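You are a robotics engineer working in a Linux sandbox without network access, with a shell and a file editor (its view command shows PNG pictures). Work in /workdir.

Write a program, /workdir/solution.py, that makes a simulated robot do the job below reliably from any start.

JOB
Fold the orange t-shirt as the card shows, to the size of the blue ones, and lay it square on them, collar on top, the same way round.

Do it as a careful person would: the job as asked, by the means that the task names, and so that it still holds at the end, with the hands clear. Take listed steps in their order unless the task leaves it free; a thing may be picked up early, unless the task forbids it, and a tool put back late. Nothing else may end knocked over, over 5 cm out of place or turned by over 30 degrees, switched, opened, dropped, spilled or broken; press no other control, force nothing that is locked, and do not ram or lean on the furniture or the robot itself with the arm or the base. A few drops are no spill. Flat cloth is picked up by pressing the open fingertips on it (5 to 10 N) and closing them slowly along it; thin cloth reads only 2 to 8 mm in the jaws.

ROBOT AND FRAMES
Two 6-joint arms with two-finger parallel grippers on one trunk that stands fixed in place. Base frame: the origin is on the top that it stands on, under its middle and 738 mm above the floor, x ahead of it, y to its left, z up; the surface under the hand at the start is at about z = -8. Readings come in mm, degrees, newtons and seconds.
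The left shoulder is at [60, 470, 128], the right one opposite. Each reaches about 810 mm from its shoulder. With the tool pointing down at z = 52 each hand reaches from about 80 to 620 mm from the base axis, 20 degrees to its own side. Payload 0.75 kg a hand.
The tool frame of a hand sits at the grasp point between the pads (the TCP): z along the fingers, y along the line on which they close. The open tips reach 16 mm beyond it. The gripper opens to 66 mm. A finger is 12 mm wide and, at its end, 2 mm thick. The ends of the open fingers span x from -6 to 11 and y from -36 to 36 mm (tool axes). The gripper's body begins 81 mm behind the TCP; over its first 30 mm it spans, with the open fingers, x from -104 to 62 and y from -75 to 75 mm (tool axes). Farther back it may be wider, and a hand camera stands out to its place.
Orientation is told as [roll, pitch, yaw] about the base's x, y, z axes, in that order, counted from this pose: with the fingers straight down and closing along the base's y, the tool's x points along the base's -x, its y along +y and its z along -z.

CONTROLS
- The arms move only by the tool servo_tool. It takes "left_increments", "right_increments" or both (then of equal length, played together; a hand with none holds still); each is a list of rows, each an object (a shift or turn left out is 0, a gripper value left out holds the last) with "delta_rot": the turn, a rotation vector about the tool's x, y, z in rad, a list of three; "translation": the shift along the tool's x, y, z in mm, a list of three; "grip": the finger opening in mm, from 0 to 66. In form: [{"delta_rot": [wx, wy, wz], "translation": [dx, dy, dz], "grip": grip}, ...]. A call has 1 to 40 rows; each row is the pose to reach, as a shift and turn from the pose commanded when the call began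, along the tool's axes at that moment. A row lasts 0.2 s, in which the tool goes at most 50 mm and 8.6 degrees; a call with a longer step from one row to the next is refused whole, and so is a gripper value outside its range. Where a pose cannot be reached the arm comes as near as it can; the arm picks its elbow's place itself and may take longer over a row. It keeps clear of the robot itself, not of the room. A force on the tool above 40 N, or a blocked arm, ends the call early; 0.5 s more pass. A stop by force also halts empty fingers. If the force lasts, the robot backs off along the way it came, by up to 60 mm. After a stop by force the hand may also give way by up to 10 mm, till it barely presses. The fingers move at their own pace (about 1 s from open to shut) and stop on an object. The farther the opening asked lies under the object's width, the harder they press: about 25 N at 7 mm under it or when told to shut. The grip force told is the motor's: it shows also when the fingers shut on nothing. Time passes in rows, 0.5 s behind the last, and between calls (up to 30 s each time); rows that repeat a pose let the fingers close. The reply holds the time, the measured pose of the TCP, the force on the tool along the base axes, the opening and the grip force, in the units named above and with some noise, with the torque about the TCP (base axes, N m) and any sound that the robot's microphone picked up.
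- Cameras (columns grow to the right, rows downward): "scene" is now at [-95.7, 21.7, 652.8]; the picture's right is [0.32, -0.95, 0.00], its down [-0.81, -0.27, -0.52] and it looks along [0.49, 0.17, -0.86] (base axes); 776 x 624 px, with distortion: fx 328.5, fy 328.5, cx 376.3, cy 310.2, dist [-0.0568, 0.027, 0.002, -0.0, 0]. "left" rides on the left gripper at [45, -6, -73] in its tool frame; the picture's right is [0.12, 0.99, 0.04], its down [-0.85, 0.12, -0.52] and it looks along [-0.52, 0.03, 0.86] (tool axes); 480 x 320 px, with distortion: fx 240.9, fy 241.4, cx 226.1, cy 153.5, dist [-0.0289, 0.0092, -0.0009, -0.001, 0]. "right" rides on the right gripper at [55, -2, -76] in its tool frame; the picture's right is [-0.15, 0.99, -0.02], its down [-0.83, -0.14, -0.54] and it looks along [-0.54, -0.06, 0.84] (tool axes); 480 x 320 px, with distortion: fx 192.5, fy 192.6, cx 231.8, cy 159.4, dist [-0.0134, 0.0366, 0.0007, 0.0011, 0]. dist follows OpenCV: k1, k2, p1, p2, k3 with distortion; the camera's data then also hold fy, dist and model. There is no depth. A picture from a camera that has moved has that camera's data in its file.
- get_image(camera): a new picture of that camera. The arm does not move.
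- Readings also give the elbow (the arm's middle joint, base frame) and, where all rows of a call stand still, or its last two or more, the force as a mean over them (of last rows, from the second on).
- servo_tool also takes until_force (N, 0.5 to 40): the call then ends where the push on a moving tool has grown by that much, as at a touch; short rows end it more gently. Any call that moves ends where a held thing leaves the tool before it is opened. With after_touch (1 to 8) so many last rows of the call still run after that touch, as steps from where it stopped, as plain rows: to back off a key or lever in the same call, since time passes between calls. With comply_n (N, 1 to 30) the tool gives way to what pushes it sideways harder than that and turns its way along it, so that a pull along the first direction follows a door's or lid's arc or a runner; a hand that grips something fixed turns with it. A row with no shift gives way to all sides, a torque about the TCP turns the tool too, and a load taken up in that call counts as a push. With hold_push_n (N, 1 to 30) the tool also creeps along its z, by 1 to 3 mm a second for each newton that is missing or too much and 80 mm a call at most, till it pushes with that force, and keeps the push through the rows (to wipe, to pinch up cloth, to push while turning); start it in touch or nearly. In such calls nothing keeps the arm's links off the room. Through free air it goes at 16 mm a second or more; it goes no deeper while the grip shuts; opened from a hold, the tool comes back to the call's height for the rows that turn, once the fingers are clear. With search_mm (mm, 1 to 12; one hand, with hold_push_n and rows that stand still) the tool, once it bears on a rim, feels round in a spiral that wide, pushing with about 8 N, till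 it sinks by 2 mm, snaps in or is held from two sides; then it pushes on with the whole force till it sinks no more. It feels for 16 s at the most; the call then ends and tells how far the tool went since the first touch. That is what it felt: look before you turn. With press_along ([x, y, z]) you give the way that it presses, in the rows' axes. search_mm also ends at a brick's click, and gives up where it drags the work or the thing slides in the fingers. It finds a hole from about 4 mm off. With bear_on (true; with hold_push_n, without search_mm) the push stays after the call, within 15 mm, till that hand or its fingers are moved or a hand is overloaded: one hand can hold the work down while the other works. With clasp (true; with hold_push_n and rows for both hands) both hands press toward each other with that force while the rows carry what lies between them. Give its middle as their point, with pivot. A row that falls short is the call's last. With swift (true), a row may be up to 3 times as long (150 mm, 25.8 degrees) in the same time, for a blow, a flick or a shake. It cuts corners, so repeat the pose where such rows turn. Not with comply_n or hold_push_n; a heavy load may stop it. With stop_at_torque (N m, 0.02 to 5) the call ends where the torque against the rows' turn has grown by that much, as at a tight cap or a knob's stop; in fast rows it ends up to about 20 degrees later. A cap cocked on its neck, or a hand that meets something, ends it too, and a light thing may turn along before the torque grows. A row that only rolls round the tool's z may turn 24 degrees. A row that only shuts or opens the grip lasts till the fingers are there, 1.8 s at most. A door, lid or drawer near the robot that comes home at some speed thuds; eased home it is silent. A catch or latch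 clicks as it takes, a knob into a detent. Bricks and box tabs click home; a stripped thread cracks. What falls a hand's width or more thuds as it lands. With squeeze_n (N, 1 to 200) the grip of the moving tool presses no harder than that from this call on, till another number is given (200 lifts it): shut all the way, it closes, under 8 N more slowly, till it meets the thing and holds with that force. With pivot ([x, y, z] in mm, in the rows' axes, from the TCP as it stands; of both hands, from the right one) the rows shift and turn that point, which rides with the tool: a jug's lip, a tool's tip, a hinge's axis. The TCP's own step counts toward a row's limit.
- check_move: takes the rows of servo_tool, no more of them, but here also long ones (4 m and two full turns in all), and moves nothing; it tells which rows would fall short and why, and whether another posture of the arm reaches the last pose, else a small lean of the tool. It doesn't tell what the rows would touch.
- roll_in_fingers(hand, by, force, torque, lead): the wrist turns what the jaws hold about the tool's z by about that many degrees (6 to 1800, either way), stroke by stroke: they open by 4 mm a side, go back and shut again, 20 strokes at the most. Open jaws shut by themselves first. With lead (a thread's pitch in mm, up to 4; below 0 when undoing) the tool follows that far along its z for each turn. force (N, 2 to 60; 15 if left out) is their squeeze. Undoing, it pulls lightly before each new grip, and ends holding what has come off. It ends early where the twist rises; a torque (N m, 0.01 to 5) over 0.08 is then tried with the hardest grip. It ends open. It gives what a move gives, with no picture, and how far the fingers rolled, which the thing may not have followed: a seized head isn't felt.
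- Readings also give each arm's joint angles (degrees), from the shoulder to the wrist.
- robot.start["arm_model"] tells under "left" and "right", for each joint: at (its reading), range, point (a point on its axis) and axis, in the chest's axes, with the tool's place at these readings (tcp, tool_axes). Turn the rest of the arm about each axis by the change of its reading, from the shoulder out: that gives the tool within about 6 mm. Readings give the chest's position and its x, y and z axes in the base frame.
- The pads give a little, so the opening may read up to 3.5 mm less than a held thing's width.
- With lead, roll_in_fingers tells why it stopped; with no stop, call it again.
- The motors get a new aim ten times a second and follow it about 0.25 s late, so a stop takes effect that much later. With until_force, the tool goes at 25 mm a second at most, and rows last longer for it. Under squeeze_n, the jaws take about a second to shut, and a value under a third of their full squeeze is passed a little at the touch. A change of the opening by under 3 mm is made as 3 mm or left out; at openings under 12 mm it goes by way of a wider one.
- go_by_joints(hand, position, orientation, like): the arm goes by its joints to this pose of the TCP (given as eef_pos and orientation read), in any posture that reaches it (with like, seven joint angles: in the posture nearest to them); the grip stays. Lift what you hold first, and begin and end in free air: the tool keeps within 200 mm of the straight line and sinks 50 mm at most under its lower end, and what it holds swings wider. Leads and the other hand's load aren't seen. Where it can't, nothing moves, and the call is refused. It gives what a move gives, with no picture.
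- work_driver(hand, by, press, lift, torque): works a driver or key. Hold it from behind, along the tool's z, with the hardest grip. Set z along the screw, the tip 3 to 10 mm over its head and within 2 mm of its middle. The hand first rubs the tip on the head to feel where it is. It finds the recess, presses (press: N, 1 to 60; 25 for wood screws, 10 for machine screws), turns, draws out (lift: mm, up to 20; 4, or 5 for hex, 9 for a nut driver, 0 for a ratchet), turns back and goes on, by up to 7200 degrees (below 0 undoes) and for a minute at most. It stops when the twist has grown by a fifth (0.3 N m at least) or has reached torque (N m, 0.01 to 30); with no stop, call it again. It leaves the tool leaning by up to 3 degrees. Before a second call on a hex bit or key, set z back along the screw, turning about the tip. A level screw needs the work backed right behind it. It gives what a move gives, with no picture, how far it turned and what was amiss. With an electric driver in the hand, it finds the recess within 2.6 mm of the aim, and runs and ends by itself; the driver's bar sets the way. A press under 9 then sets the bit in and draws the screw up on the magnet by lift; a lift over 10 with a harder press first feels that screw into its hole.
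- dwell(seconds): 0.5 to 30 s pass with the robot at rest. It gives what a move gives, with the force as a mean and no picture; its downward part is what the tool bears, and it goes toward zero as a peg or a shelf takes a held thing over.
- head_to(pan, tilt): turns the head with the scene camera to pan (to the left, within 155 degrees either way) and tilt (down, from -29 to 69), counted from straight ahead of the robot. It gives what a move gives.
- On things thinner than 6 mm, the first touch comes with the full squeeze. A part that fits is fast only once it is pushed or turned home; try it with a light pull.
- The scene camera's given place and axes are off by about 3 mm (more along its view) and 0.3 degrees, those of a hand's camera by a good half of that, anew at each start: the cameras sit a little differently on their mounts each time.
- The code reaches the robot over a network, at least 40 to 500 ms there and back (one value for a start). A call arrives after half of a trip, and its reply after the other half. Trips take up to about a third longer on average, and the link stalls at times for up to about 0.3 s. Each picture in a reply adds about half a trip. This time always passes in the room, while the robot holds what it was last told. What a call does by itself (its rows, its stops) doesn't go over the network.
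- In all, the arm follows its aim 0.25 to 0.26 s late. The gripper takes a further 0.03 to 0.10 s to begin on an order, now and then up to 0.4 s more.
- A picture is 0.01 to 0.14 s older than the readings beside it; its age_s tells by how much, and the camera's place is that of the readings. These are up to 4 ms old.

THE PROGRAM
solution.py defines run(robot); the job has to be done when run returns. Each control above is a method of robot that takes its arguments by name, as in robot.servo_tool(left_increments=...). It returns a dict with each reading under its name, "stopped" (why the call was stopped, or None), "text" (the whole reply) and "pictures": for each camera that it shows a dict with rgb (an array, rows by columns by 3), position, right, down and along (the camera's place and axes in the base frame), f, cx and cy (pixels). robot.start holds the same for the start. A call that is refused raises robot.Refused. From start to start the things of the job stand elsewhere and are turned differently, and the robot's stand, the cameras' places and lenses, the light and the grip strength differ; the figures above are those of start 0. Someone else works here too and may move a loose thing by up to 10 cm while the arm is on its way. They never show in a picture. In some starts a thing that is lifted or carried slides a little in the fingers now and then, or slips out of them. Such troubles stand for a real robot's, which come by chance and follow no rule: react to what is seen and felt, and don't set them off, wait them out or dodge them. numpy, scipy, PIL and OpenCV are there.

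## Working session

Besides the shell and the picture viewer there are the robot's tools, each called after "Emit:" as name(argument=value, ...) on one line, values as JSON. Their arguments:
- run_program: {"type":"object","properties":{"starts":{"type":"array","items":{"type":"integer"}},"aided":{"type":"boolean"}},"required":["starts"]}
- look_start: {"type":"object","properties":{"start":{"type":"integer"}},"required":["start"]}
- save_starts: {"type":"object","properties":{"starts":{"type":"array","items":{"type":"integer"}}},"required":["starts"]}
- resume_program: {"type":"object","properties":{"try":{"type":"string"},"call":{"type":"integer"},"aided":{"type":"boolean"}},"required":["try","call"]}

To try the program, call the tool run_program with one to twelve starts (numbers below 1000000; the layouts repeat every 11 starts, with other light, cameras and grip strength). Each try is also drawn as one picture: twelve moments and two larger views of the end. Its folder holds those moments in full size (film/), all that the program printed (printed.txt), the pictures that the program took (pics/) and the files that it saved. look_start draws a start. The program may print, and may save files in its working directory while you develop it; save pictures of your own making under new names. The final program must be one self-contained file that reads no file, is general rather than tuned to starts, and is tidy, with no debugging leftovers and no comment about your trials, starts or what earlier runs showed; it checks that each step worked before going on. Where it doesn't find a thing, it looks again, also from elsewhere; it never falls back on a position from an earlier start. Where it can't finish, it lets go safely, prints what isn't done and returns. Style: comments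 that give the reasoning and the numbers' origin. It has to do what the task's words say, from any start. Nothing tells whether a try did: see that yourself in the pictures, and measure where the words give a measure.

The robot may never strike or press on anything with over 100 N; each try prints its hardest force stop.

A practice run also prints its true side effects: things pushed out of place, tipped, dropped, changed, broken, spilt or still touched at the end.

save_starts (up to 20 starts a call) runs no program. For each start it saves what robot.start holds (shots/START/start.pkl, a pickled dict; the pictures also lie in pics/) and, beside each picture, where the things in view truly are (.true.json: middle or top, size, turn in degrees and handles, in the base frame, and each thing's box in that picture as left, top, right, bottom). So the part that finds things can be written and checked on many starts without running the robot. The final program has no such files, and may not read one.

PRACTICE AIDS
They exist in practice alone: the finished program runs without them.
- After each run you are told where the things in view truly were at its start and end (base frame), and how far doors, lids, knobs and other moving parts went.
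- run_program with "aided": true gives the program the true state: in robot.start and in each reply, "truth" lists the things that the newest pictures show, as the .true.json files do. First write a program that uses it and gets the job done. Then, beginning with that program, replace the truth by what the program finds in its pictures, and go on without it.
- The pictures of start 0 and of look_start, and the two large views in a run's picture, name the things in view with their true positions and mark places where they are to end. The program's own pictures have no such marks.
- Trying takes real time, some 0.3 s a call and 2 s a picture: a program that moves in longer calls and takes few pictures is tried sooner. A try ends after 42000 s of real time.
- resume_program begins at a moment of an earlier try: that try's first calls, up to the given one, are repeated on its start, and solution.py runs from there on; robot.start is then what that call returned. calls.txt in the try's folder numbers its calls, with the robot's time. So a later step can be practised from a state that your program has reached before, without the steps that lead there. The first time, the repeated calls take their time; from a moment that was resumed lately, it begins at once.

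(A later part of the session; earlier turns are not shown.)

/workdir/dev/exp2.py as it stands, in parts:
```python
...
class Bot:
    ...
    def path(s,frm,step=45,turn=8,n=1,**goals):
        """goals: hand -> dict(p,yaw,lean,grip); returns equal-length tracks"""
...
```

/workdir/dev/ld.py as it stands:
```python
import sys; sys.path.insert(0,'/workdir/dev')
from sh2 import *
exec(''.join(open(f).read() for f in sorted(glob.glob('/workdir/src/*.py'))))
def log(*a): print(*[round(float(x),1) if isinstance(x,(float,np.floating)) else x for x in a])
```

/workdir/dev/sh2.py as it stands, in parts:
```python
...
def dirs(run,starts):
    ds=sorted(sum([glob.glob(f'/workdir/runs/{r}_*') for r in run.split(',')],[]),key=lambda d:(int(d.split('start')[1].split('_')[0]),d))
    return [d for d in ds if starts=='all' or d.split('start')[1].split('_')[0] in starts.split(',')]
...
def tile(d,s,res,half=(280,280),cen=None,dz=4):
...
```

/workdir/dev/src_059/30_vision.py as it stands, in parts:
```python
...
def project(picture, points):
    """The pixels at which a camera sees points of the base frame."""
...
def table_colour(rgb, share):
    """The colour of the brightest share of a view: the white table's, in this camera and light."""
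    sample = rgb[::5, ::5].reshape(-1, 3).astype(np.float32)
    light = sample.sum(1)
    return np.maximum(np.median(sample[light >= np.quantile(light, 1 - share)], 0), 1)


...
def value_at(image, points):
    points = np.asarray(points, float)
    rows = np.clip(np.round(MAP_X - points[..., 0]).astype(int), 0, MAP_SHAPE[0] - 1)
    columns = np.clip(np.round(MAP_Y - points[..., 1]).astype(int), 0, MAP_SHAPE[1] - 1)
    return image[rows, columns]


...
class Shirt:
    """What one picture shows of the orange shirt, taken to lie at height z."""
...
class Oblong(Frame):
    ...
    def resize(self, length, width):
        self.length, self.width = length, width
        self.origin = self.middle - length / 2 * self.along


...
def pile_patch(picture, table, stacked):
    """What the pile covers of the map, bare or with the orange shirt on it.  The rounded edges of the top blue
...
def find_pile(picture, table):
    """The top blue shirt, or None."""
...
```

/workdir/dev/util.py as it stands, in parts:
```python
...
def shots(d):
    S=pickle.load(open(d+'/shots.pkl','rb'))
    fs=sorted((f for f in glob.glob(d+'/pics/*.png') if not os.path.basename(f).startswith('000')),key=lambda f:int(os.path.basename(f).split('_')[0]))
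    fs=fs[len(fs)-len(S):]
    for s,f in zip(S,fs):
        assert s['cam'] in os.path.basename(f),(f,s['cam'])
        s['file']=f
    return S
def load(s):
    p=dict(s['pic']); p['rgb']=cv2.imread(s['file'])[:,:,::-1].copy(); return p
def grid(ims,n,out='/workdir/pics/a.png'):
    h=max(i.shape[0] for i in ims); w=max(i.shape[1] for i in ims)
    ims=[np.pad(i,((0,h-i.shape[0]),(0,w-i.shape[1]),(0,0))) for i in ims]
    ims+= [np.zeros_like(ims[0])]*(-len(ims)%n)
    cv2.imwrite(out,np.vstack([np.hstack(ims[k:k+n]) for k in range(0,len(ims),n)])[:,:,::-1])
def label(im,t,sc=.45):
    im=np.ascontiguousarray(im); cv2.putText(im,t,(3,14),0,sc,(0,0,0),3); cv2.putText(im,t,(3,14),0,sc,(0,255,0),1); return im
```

View /workdir/pics/a.png

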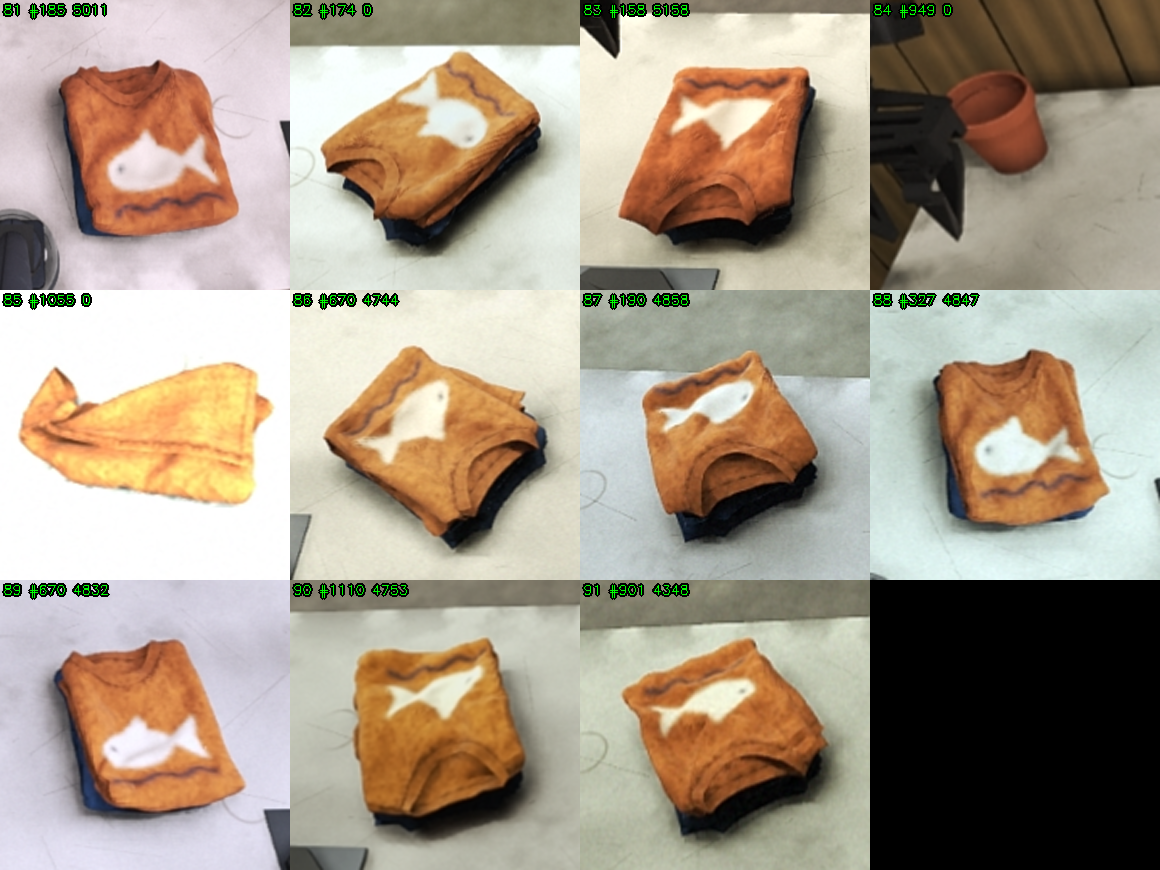

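```bash
cd /workdir && tac runs/059_start84/log.txt | sed '/^judge/q' | tac | cut -c1-130 | head -40; cat > dev/t1.py <<'E'
exec(open('/workdir/dev/ld.py').read())
ims=[]
d=dirs('059','84')[0]; S=[s for s in shots(d) if s['cam']=='scene']
k=max(i for i,s in enumerate(S) if s['tag'].endswith('judge.search'))
for s in (S[k+2],S[k+4],S[-1]):
    p=load(s); ims.append(label(cv2.resize(p['rgb'],(388,312),interpolation=cv2.INTER_AREA),f"84 #{s['n']} "+s['tag'][-25:]))
d=dirs('059','85')[0]; S=shots(d)
k=[i for i,s in enumerate(S) if s.get('note') and s['note'][0] is None][0]
for s in (S[0],S[k-1],S[k]):
    p=load(s); ims.append(label(cv2.resize(p['rgb'],(388,312),interpolation=cv2.INTER_AREA),f"85 #{s['n']} "+s['tag'][-25:]))
grid(ims,3)
E
python3 dev/t1.py
```

```text
judge [ 0.   2.2 87.7 86.3 -2. ] 6117 [ -9.5 -11.8  -4.7  -1.3 -14.3 -13.2]
B[?]
894 t=None r=17059 get_i fold_and_stack.judge.check_pile_unmoved
895 t=None r=17060 get_i slide_pile.see_pile.search
pile [281.8 -71.4] -2.03 175.66 213.10
push left 270 [27.2 89.5] -> [ 243.3 -282.9] 37.39
896 t=1857.0 r=17064 servo push_pile.sweep.travel | l [309.5 47.6 104.5 -91.9 -1.8 -28.6 64.6] g0 F[-6 8 0]
897 t=None r=17065 get_i push_pile.sweep.check_pile_unmoved
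898 t=1859.1 r=17067 servo slide_pile.push_pile.sweep | l [313.5 43.3 9.3 -92. -1.4 -29.3 64.6] g0 F[ 1 -1 5]
899 t=1860.1 r=17071 servo slide_pile.push_pile.sweep | l [308. 17.5 4.5 -91.8 -1.6 -29.1 64.6] g0 F[-6 8 0]
900 t=1861.4 r=17085 servo slide_pile.push_pile.sweep | l [277.2 -49.7 2.1 -78.9 5. -28.1 64.6] g0 F[-4 12 3]
901 t=1862.8 r=17101 servo slide_pile.push_pile.sweep | l [ 246.4 -123.4 1.9 -65.6 12. -26.1 64.6] g0 F[-5 14 2]
902 t=1864.3 r=17118 servo slide_pile.push_pile.sweep | l [ 213.4 -201.4 0.3 -52.9 18.4 -26.4 64.6] g0 F[-2 22 1]
903 t=1865.7 r=17133 servo slide_pile.push_pile.sweep | l [ 196. -179.5 73.3 -53.1 18.4 -24.9 64.6] g0 F[ 0 -4 -5]
904 t=1869.5 r=17144 servo sweep.park.travel | l [296.3 437.4 224.1 -0.1 -0.7 0.1 51.7] g0 F[-5 1 -6]
905 t=None r=17145 get_i slide_pile.see_pile.search
pile [ 268.7 -253.5] 51.44 180.22 217.50
push right 270 [47.2 89.5] -> [ 329.4 -428.3] 28.83
906 t=1874.9 r=17149 servo push_pile.sweep.travel | r [ 205.4 -149.4 110.6 141.3 17. -14.2 63.8] g0 F[-1 -9 -2]
907 t=None r=17150 get_i push_pile.sweep.check_pile_unmoved
TROUBLE push_pile the pile is not where it was seen
908 t=1877.9 r=17152 servo slide_pile.recover.let_go | r [ 207.5 -146. 182.4 141.7 16.9 -15.4 29.3] g0 F[ 0 2 -6]
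909 t=1883.1 r=17156 servo let_go.park.travel | r [ 297.7 -440.3 226.1 0.3 -0.8 -0.1 49.8] g0 F[-7 0 -6]
910 t=1884.3 r=17157 servo recover.park.travel | l [296.5 437.8 224.5 -0.1 -0.6 0.2 51.7] g0 F[-4 0 -5] | r [ 297.7 -440.3 226.1 0
911 t=None r=17158 get_i slide_pile.see_pile.search
pile [ 268.8 -253.5] 51.40 180.22 217.51
push right 270 [47.2 89.5] -> [ 331.1 -443.5] 26.95
912 t=1889.8 r=17162 servo push_pile.sweep.travel | r [ 207.8 -147.4 110.4 141. 16.5 -14.4 66. ] g0 F[ -3 -10 -2]
913 t=None r=17163 get_i push_pile.sweep.check_pile_unmoved
TROUBLE push_pile the pile is not where it was seen
914 t=1892.3 r=17164 servo slide_pile.recover.let_go | r [ 209.4 -145.6 178.8 141.5 16.8 -15.7 29.6] g0 F[ 0 2 -4]
915 t=1897.4 r=17167 servo let_go.park.travel | r [ 297.4 -439.5 225. 0.3 -0.5 -0.2 50.2] g0 F[-5 0 -5]
916 t=1898.6 r=17168 servo recover.park.travel | l [296.5 437.8 224.6 -0.1 -0.6 0.2 51.7] g0 F[-5 1 -5] | r [ 297.4 -439.5 225. 0.
917 t=None r=17169 get_i slide_pile.see_pile.search
pile [ 268.7 -253.4] 51.27 180.54 217.35
push right 270 [47.2 89.5] -> [ 330.6 -443.5] 26.83
918 t=1904.2 r=17173 servo push_pile.sweep.travel | r [ 206. -149.4 109.6 141. 16.8 -14.5 65. ] g0 F[ -2 -10 -2]
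919 t=None r=17173 get_i push_pile.sweep.check_pile_unmoved
TROUBLE push_pile the pile is not where it was seen
920 t=1906.7 r=17175 servo slide_pile.recover.let_go | r [ 208.1 -146. 180.3 141.5 16.9 -15.4 30. ] g0 F[ 1 2 -5]
```

View /workdir/pics/a.png

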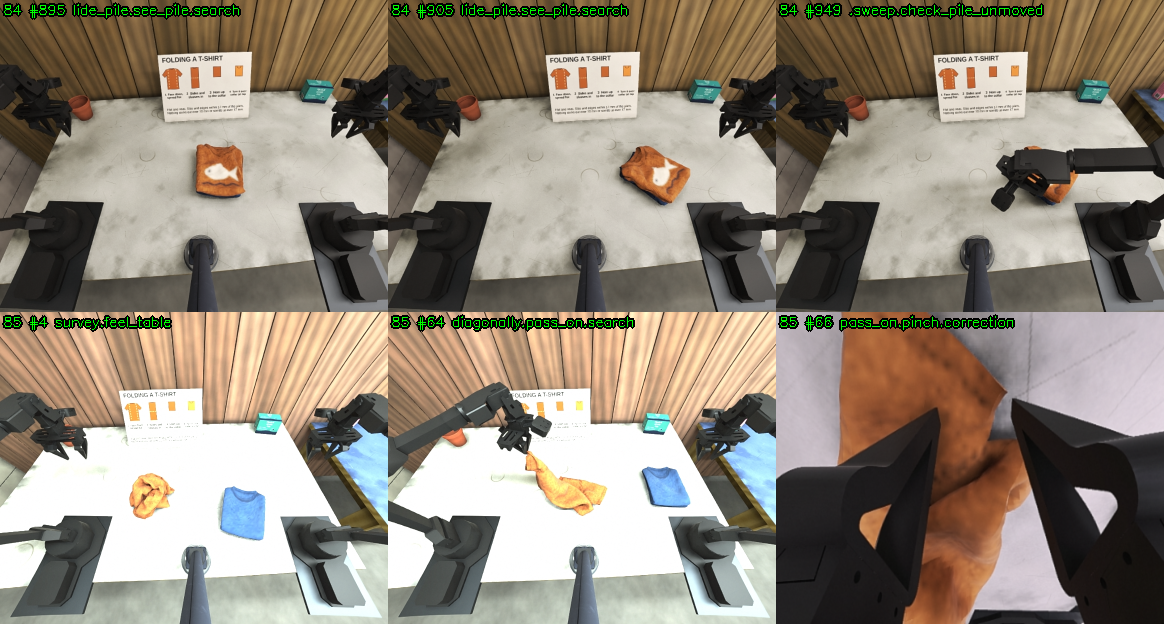

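```bash
cd /workdir && ls shots | tr '\n' ' '
```

```text
0 1 10 11 12 13 14 15 16 17 18 19 2 3 4 5 6 7 8 9 
```

Emit:
save_starts(starts=[1000,1001,1002,1003,1004,1005,1006,1007,1008,1009,1010,1011,1012,1013,1014,1015,1016,1017,1018,1019])

```text
shots/1000: start.pkl, pics/000_scene.true.json, pics/000_right.true.json, pics/000_left.true.json
shots/1001: start.pkl, pics/000_scene.true.json, pics/000_right.true.json, pics/000_left.true.json
shots/1002: start.pkl, pics/000_scene.true.json, pics/000_right.true.json, pics/000_left.true.json
shots/1003: start.pkl, pics/000_scene.true.json, pics/000_right.true.json, pics/000_left.true.json
shots/1004: start.pkl, pics/000_scene.true.json, pics/000_right.true.json, pics/000_left.true.json
shots/1005: start.pkl, pics/000_scene.true.json, pics/000_right.true.json, pics/000_left.true.json
shots/1006: start.pkl, pics/000_scene.true.json, pics/000_right.true.json, pics/000_left.true.json
shots/1007: start.pkl, pics/000_scene.true.json, pics/000_right.true.json, pics/000_left.true.json
shots/1008: start.pkl, pics/000_scene.true.json, pics/000_right.true.json, pics/000_left.true.json
shots/1009: start.pkl, pics/000_scene.true.json, pics/000_right.true.json, pics/000_left.true.json
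shots/1010: start.pkl, pics/000_scene.true.json, pics/000_right.true.json, pics/000_left.true.json
shots/1011: start.pkl, pics/000_scene.true.json, pics/000_right.true.json, pics/000_left.true.json
shots/1012: start.pkl, pics/000_scene.true.json, pics/000_right.true.json, pics/000_left.true.json
shots/1013: start.pkl, pics/000_scene.true.json, pics/000_right.true.json, pics/000_left.true.json
shots/1014: start.pkl, pics/000_scene.true.json, pics/000_right.true.json, pics/000_left.true.json
shots/1015: start.pkl, pics/000_scene.true.json, pics/000_right.true.json, pics/000_left.true.json
shots/1016: start.pkl, pics/000_scene.true.json, pics/000_right.true.json, pics/000_left.true.json
shots/1017: start.pkl, pics/000_scene.true.json, pics/000_right.true.json, pics/000_left.true.json
shots/1018: start.pkl, pics/000_scene.true.json, pics/000_right.true.json, pics/000_left.true.json
shots/1019: start.pkl, pics/000_scene.true.json, pics/000_right.true.json, pics/000_left.true.json
```

```bash
cd /workdir && ls shots/1000 shots/1000/pics
```

```text
shots/1000:
pics
start.pkl

shots/1000/pics:
000_left.json
000_left.png
000_left.true.json
000_right.json
000_right.png
000_right.true.json
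000_scene.json
000_scene.png
000_scene.true.json
```

```bash
cd /workdir && cat > dev/ex.py <<'E'
exec(open('/workdir/dev/ld.py').read())
D={}
for d in sorted(glob.glob('/workdir/runs/0*_start*'))+glob.glob('/workdir/shots/*'):
    k=d.split('start')[1] if 'runs' in d else d.split('/')[-1]
    if k.isdigit() and os.path.exists(d+'/pics/000_scene.png'): D[int(k)]=d
rows=[]
for k,d in sorted(D.items()):
    r=[k]
    for c in ('scene','left','right'):
        im=cv2.imread(f'{d}/pics/000_{c}.png')[:,:,::-1]
        r.append((table_colour(im,0.1).astype(int).tolist(),round(float((im.max(2)>=253).mean()),2)))
    rows.append(r)
print(len(rows))
for c in (1,2,3):
    o=sorted(rows,key=lambda r:-r[c][1]); print('sat',[(r[0],*r[c]) for r in o[:8]])
    o=sorted(rows,key=lambda r:sum(r[c][0])); print('dark',[(r[0],r[c][0]) for r in o[:5]])
    o=sorted(rows,key=lambda r:r[c][0][2]/r[c][0][0]); print('cast',[(r[0],r[c][0]) for r in o[:3]+o[-3:]])
ims=[]
for c,n in ((1,'scene'),(2,'left'),(3,'right')):
    for r in sorted(rows,key=lambda r:-r[c][1])[:4]+sorted(rows,key=lambda r:sum(r[c][0]))[:2]:
        ims.append(label(cv2.resize(cv2.imread(f'{D[r[0]]}/pics/000_{n}.png')[:,:,::-1],(200,150),interpolation=cv2.INTER_AREA),f'{r[0]} {n}'))
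grid(ims,6)
E
python3 dev/ex.py
```

```text
110
sat [(85, [255, 255, 255], 0.39), (48, [255, 255, 255], 0.28), (4, [255, 255, 255], 0.24), (56, [255, 255, 249], 0.24), (73, [255, 255, 236], 0.23), (11, [255, 255, 255], 0.19), (30, [255, 255, 248], 0.19), (71, [255, 251, 238], 0.16)]
dark [(64, [152, 155, 157]), (51, [166, 165, 154]), (80, [172, 168, 160]), (46, [174, 182, 165]), (35, [183, 182, 167])]
cast [(13, [217, 197, 175]), (60, [212, 194, 175]), (79, [227, 191, 189]), (1009, [238, 240, 247]), (89, [219, 216, 232]), (88, [220, 239, 235])]
sat [(41, [255, 255, 255], 0.49), (28, [255, 255, 255], 0.42), (6, [255, 255, 255], 0.27), (56, [255, 255, 255], 0.25), (3, [255, 255, 255], 0.24), (17, [255, 250, 254], 0.23), (22, [255, 254, 243], 0.23), (55, [255, 255, 251], 0.19)]
dark [(44, [187, 184, 156]), (79, [183, 183, 167]), (34, [192, 174, 168]), (29, [199, 178, 172]), (42, [195, 180, 177])]
cast [(1005, [254, 225, 198]), (10, [235, 212, 194]), (44, [187, 184, 156]), (1013, [232, 247, 249]), (77, [186, 193, 200]), (43, [233, 240, 254])]
sat [(11, [255, 255, 255], 0.48), (14, [255, 255, 255], 0.39), (41, [255, 255, 255], 0.39), (48, [255, 255, 253], 0.36), (65, [255, 255, 255], 0.32), (33, [255, 255, 255], 0.3), (1009, [255, 255, 255], 0.3), (15, [255, 255, 254], 0.29)]
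dark [(46, [166, 159, 149]), (55, [160, 168, 160]), (1, [164, 175, 155]), (75, [167, 173, 154]), (8, [162, 168, 165])]
cast [(35, [212, 194, 157]), (71, [252, 222, 200]), (13, [204, 174, 166]), (50, [236, 247, 250]), (56, [233, 244, 249]), (1002, [209, 210, 227])]
```

View /workdir/pics/a.png

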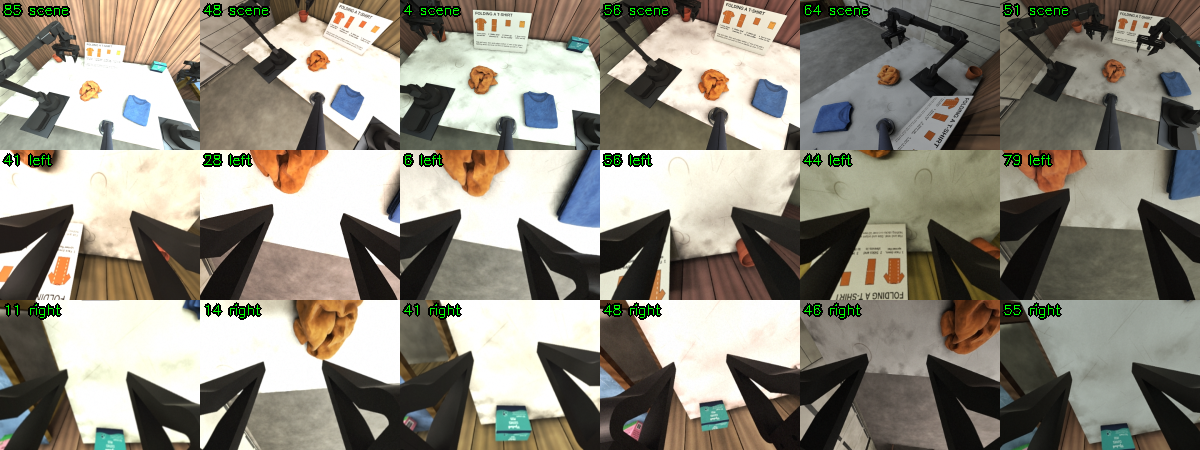

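```bash
cd /workdir && cat dev/ol.py && python3 dev/ol.py 059 all
```

```text
# outlines of blue (before) and orange (after release) in the pile's frame
exec(open('/workdir/dev/ld.py').read())
ims=[]
for d in dirs(sys.argv[1],sys.argv[2]):
    S=[s for s in shots(d) if s['cam']=='scene']
    for k,b in enumerate(S):
        if 'unmoved' in b['tag'] or not (('fit' in b['tag'] or 'judge' in b['tag']) and not air(b) and min(v[-1] for v in b['st'].values())>5): continue
        a=[s for s in S[:k] if 'see_pile' in s['tag']][-1]
        pile=find_pile(load(a),a['z']); p=load(b)
        m=Shirt(p,b['z']+42).mask&Shirt(p,b['z']+58).mask
        K=1.15; uu,vv=np.meshgrid(250-np.arange(int(290*K))/K,130-np.arange(int(260*K))/K,indexing='ij')
        P=pile.origin+uu[...,None]*pile.along+vv[...,None]*pile.across
        px=project(p,np.dstack([P,np.full(uu.shape,b['z']+58)])).astype(np.float32); im=cv2.remap(p['rgb'],px[...,0],px[...,1],cv2.INTER_CUBIC)
        for mm,col in ((pile_patch(load(a),a['z'],False),(0,0,255)),(m,(255,0,0))):
            cv2.drawContours(im,cv2.findContours(value_at(mm,P).astype(np.uint8),0,1)[0],-1,col,1)
        for T,col in ((b['B'],(0,255,255)),(b['T'],(255,255,0))):
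            for q in (T['corners']+[T.get('neck',T['centre'])] if T else []):
                u,v=pile.local(np.array(q[:2])); cv2.circle(im,(int((130-v)*K),int((250-u)*K)),3,col,-1)
        ims.append(label(im,d.split('start')[1]+f" #{b['n']} h{heading(pile.along):.0f} {pile.width:.0f}x{pile.length:.0f}",.45))
grid(ims,5)
```

View /workdir/pics/a.png

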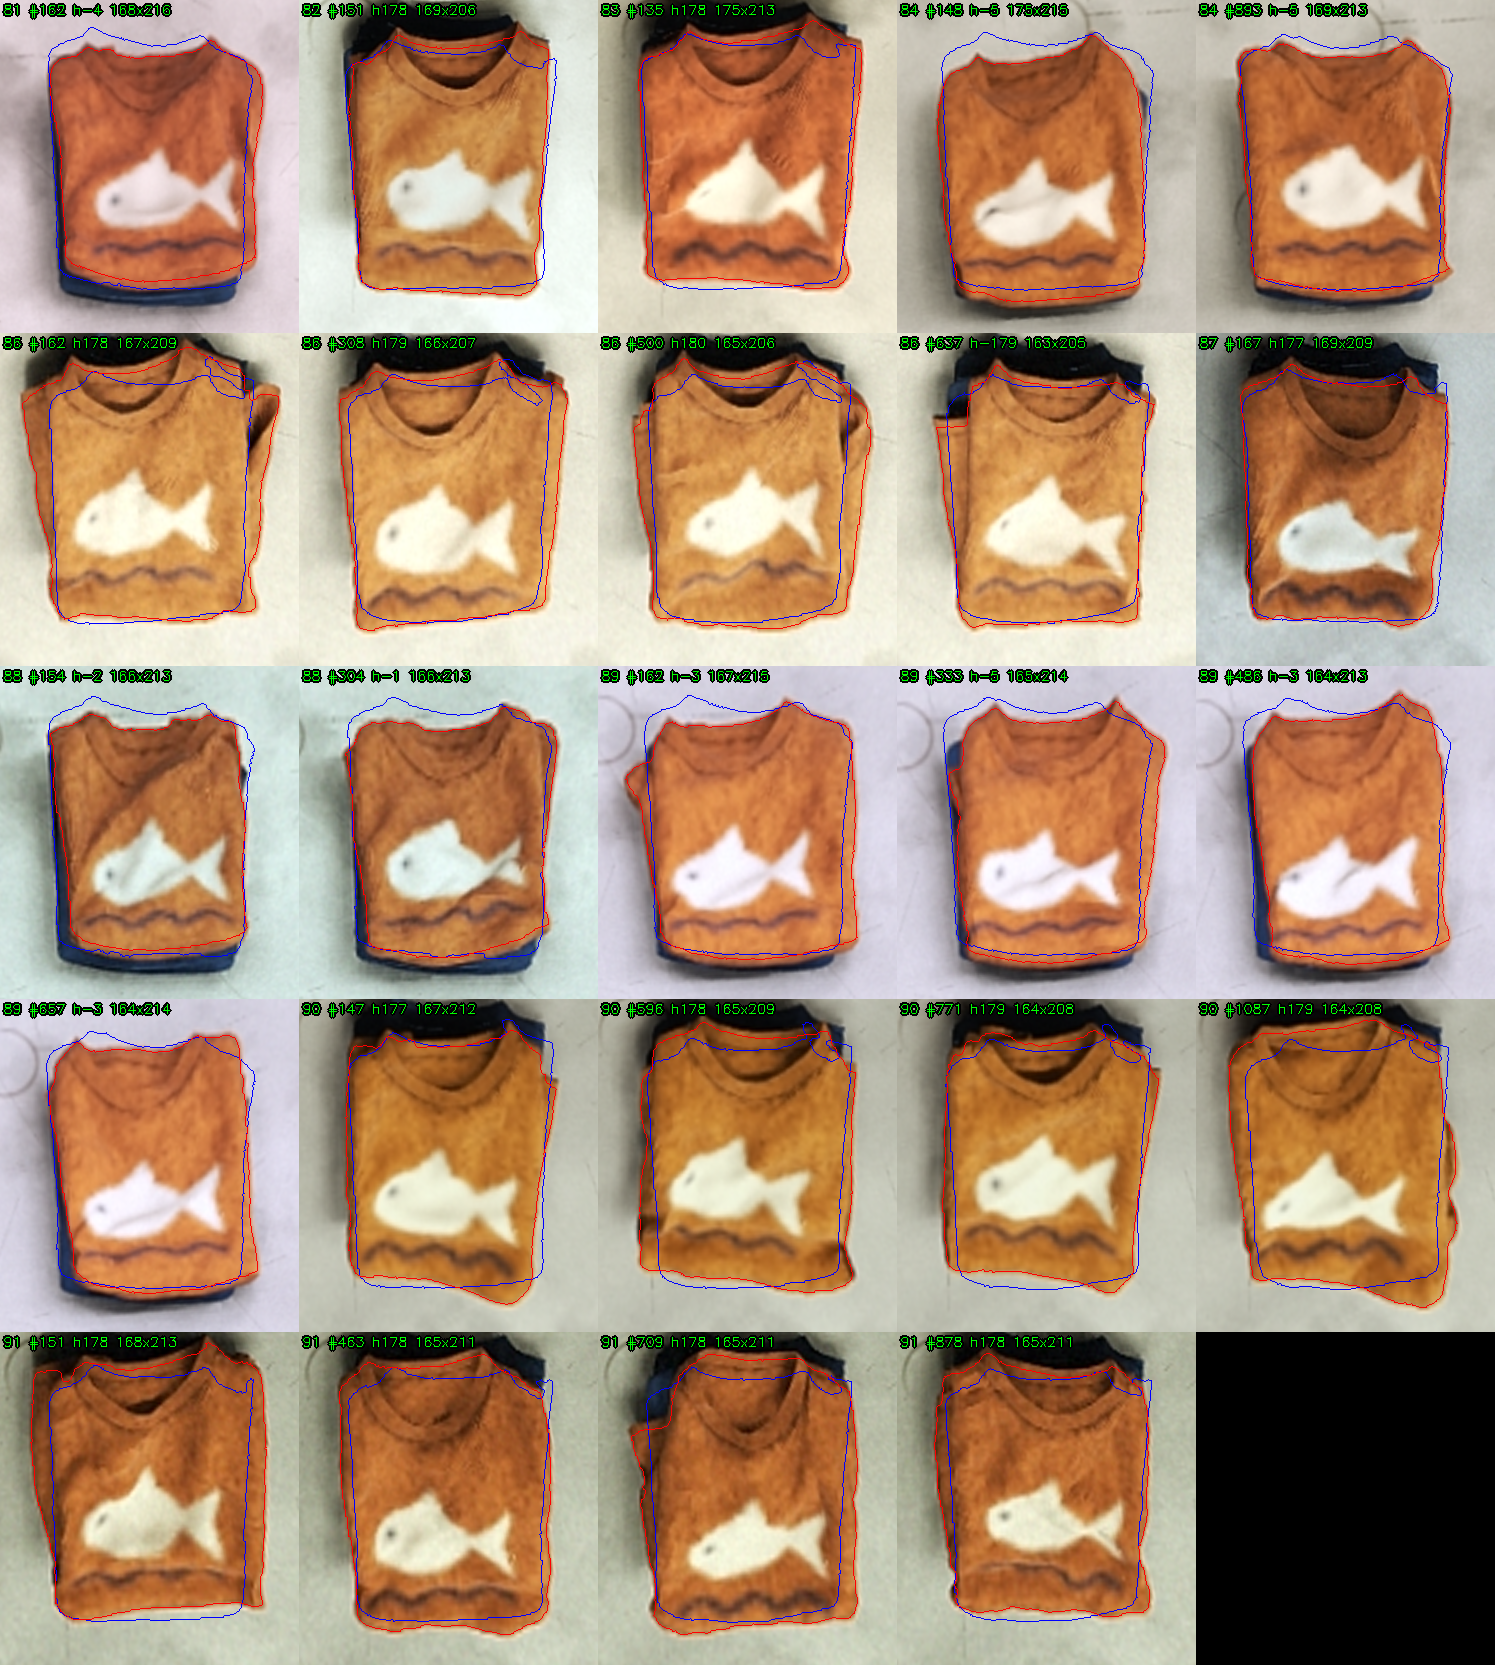

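```bash
cd /workdir && cat > dev/lm.py <<'E'
# laying_miss pictures in the pile's frame
exec(open('/workdir/dev/ld.py').read())
ims=[]
for d in dirs(sys.argv[1],sys.argv[2]):
    S=[s for s in shots(d) if s['cam']=='scene']
    for k,b in enumerate(S):
        if 'laying_miss' not in b['tag'] or 'laying_miss' in S[k+1]['tag']: continue
        a=[s for s in S[:k] if 'see_pile' in s['tag']][-1]
        pile=find_pile(load(a),a['z']); p=load(b)
        m=Shirt(p,b['z']+42).mask&Shirt(p,b['z']+58).mask; p2=load(S[k+1]); m2=Shirt(p2,b['z']+42).mask&Shirt(p2,b['z']+58).mask
        K=.9; uu,vv=np.meshgrid(250-np.arange(int(290*K))/K,130-np.arange(int(260*K))/K,indexing='ij')
        P=pile.origin+uu[...,None]*pile.along+vv[...,None]*pile.across
        px=project(p,np.dstack([P,np.full(uu.shape,b['z']+58)])).astype(np.float32); im=cv2.remap(p['rgb'],px[...,0],px[...,1],cv2.INTER_CUBIC)
        for mm,col in ((pile_patch(load(a),a['z'],False),(0,0,255)),(m2,(0,255,0)),(m,(255,0,0))):
            cv2.drawContours(im,cv2.findContours(value_at(mm,P).astype(np.uint8),0,1)[0],-1,col,1)
        ims.append(label(im,d.split('start')[1]+f" #{b['n']}",.45))
grid(ims,5)
E
python3 dev/lm.py 059 81,84,88,89,90,82,83
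```

```text
(no output)
```

View /workdir/pics/a.png

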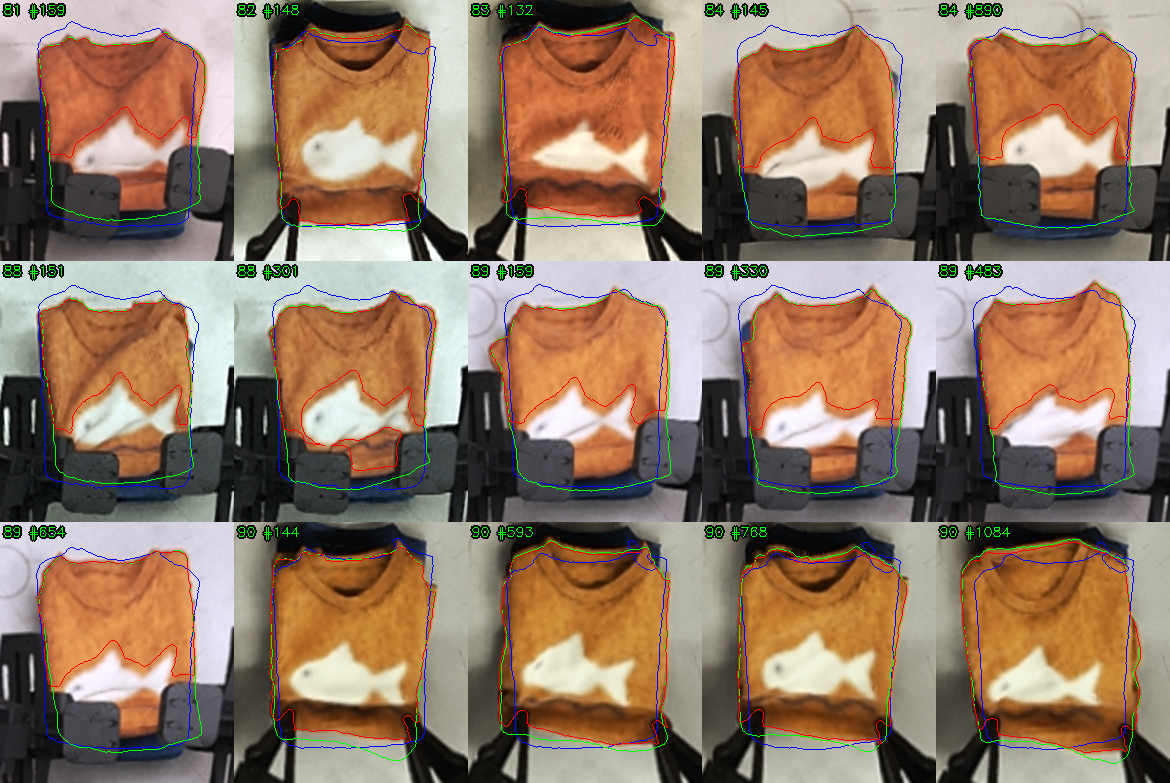

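```bash
cd /workdir && cat > dev/t2.py <<'E'
exec(open('/workdir/dev/ld.py').read())
import re
ims=[]
for d in dirs('059','84,90'):
    L=open(d+'/log.txt').read().split('\n'); S=shots(d); last=-99
    for i,l in enumerate(L):
        if l.startswith('TROUBLE fold_hem_up'):
            n=[int(x.split()[0]) for x in L[:i] if re.match(r'\d+ t=',x)][-1]
            if n-last>40:
                print('\n'.join(x[:200] for x in L[i-7:i+1] if 'get_i' not in x))
                P=[s for s in S if s['n']<=n]; k=max(j for j,s in enumerate(P) if s['marks'])
                a=P[k]; a['cen']=(200,0); ims.append(tile(d,a,1,(100,150)))
                T=[s for s in P[k+1:]]
                for s in T[-3:]:
                    s['cen']=(300,0); ims.append(tile(d,s,1,(100,150)) if s['cam']!='scene' else tile(d,s,3,(300,450)))
                ims+=[ims[0]*0]*(-len(ims)%4)
            last=n
grid(ims,4)
E
python3 dev/t2.py
```

```text
94 t=195.2 r=2413 servo fold_hem_up.pinch.press | l [115.4 48.8 -5.9 -84.9 6.6 -28.2 43.7] g0 F[-1 -2 5] | r [117. -53.7 -1.1 95.4 1.3 28.8 42.2] g0 F[-1 -4 15]
press [ 0.4  9.8 -9. ] [ 0.4  0.2 -2.5]
95 t=196.4 r=2437 servo fold_hem_up.pinch.press | l [115.6 46.7 -7.1 -85.4 6.6 -28.7 43.7] g0 F[-1 4 10] | r [116.9 -53.7 -1.1 95.4 1.2 28.8 42.2] g0 F[-1 -4 15]
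press [  0.4   5.  -11.7] [ 0.4 -0.4 -2.4]
96 t=197.7 r=2466 servo fold_hem_up.pinch.press | l [116.1 45.4 -7.2 -85.3 6.8 -29.2 43.7] g0 F[-1 4 14] | r [116.8 -53.6 -1. 95.7 1.2 28.8 42.2] g0 F[ 0 -5 10]
press [  0.4   1.5 -12.5] [ 0.4  4.6 -4.8]
97 t=200.5 r=2527 servo fold.fold_hem_up.pinch | l [134.3 51.7 -6.2 -85.2 6.2 -27.6 2.3] g24 F[-1 0 -4] | r [136.4 -57.6 -2.6 95.4 0.7 27.4 0. ] g12 F[ 0 1 -9]
TROUBLE fold_hem_up the right hand holds nothing
560 t=1146.0 r=12336 servo fold_hem_up.pinch.press | l [119. 51.7 -3.3 -86.9 5.5 -28.2 43.7] g0 F[ 0 -2 6] | r [117.4 -50.3 -1.1 93.8 2. 28.8 42.2] g0 F[-1 -1 11]
press [ 0.4  9.5 -7.8] [ 0.4  4.3 -4.2]
561 t=1147.7 r=12354 servo fold_hem_up.pinch.press | l [120.1 50.6 -5.6 -86.7 5.7 -28.6 40.7] g0 F[ 0 -2 7] | r [117.3 -50.2 -1.2 94. 2. 29. 42.2] g0 F[-1 -7 19]
press [  0.4   7.6 -11.8] [ 0.4 -3.8 -2.8]
562 t=1148.7 r=12362 servo fold_hem_up.pinch.press | l [120.7 49.3 -6.2 -86.8 5.8 -29.1 40.7] g0 F[ 0 -1 12] | r [117.3 -50.2 -1.2 94. 2. 29. 42.2] g0 F[-1 -8 17]
press [  0.4   3.3 -13.5] [ 0.4 -1.6 -2.2]
563 t=1151.5 r=12394 servo fold.fold_hem_up.pinch | l [139. 54. -4.7 -86.9 5.7 -28.1 1.1] g21 F[ 1 -4 -3] | r [137.4 -54.4 -0.1 93.6 1.9 27.5 0. ] g19 F[ 0 3 -7]
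TROUBLE fold_hem_up the right hand holds nothing
size [325.  11.] -1.81 w 164.20 l 416.48 beyond 14.13
255 t=552.4 r=6751 servo fold_hem_up.pinch.hover | l [111.5 65.2 27.9 -91.7 3.2 -28.7 42.1] g0 F[ 1 -2 5] | r [119.6 -42.2 29.8 88.5 4.9 28.3 41.9] g0 F[0 2 5]
   note None [111.   61.4]
TROUBLE fold_hem_up the shirt is not where it was seen
   note [-5.8 -0.1] [105.  -49.2]
912 t=2048.5 r=18249 servo fold_hem_up.pinch.press | l [123.2 53.5 -0.6 -89. 4.5 -28.5 41.6] g0 F[ 0 6 18] | r [ 99.9 -49.3 -2.3 91.4 3.1 28.8 42.1] g0 F[ 1 -6 18]
press [ 0.4 -2.8 -0.3] [ 0.4 -2.8 -2.3]
913 t=2052.1 r=18279 servo fold.fold_hem_up.pinch | l [141.5 62.1 -1. -89. 4. -26.9 0. ] g16 F[-1 1 0] | r [118.3 -55.1 -1.1 91.5 2.9 27.4 0.8] g24 F[-1 0 0]
   TEXT ['stopped in row 10 (left hand): the held thing left the tool; the commanded pose is now the measured one']
914 t=2054.3 r=18296 servo fold.fold_hem_up.pinch | l [142.3 58.9 4.9 -88.3 4.9 -27.8 0. ] g16 F[ 0 1 -9] | r [119.9 -50.3 3.4 91.1 3.2 27.8 0.8] g24 F[ 0 0 -8]
TROUBLE fold_hem_up the left hand holds nothing
```

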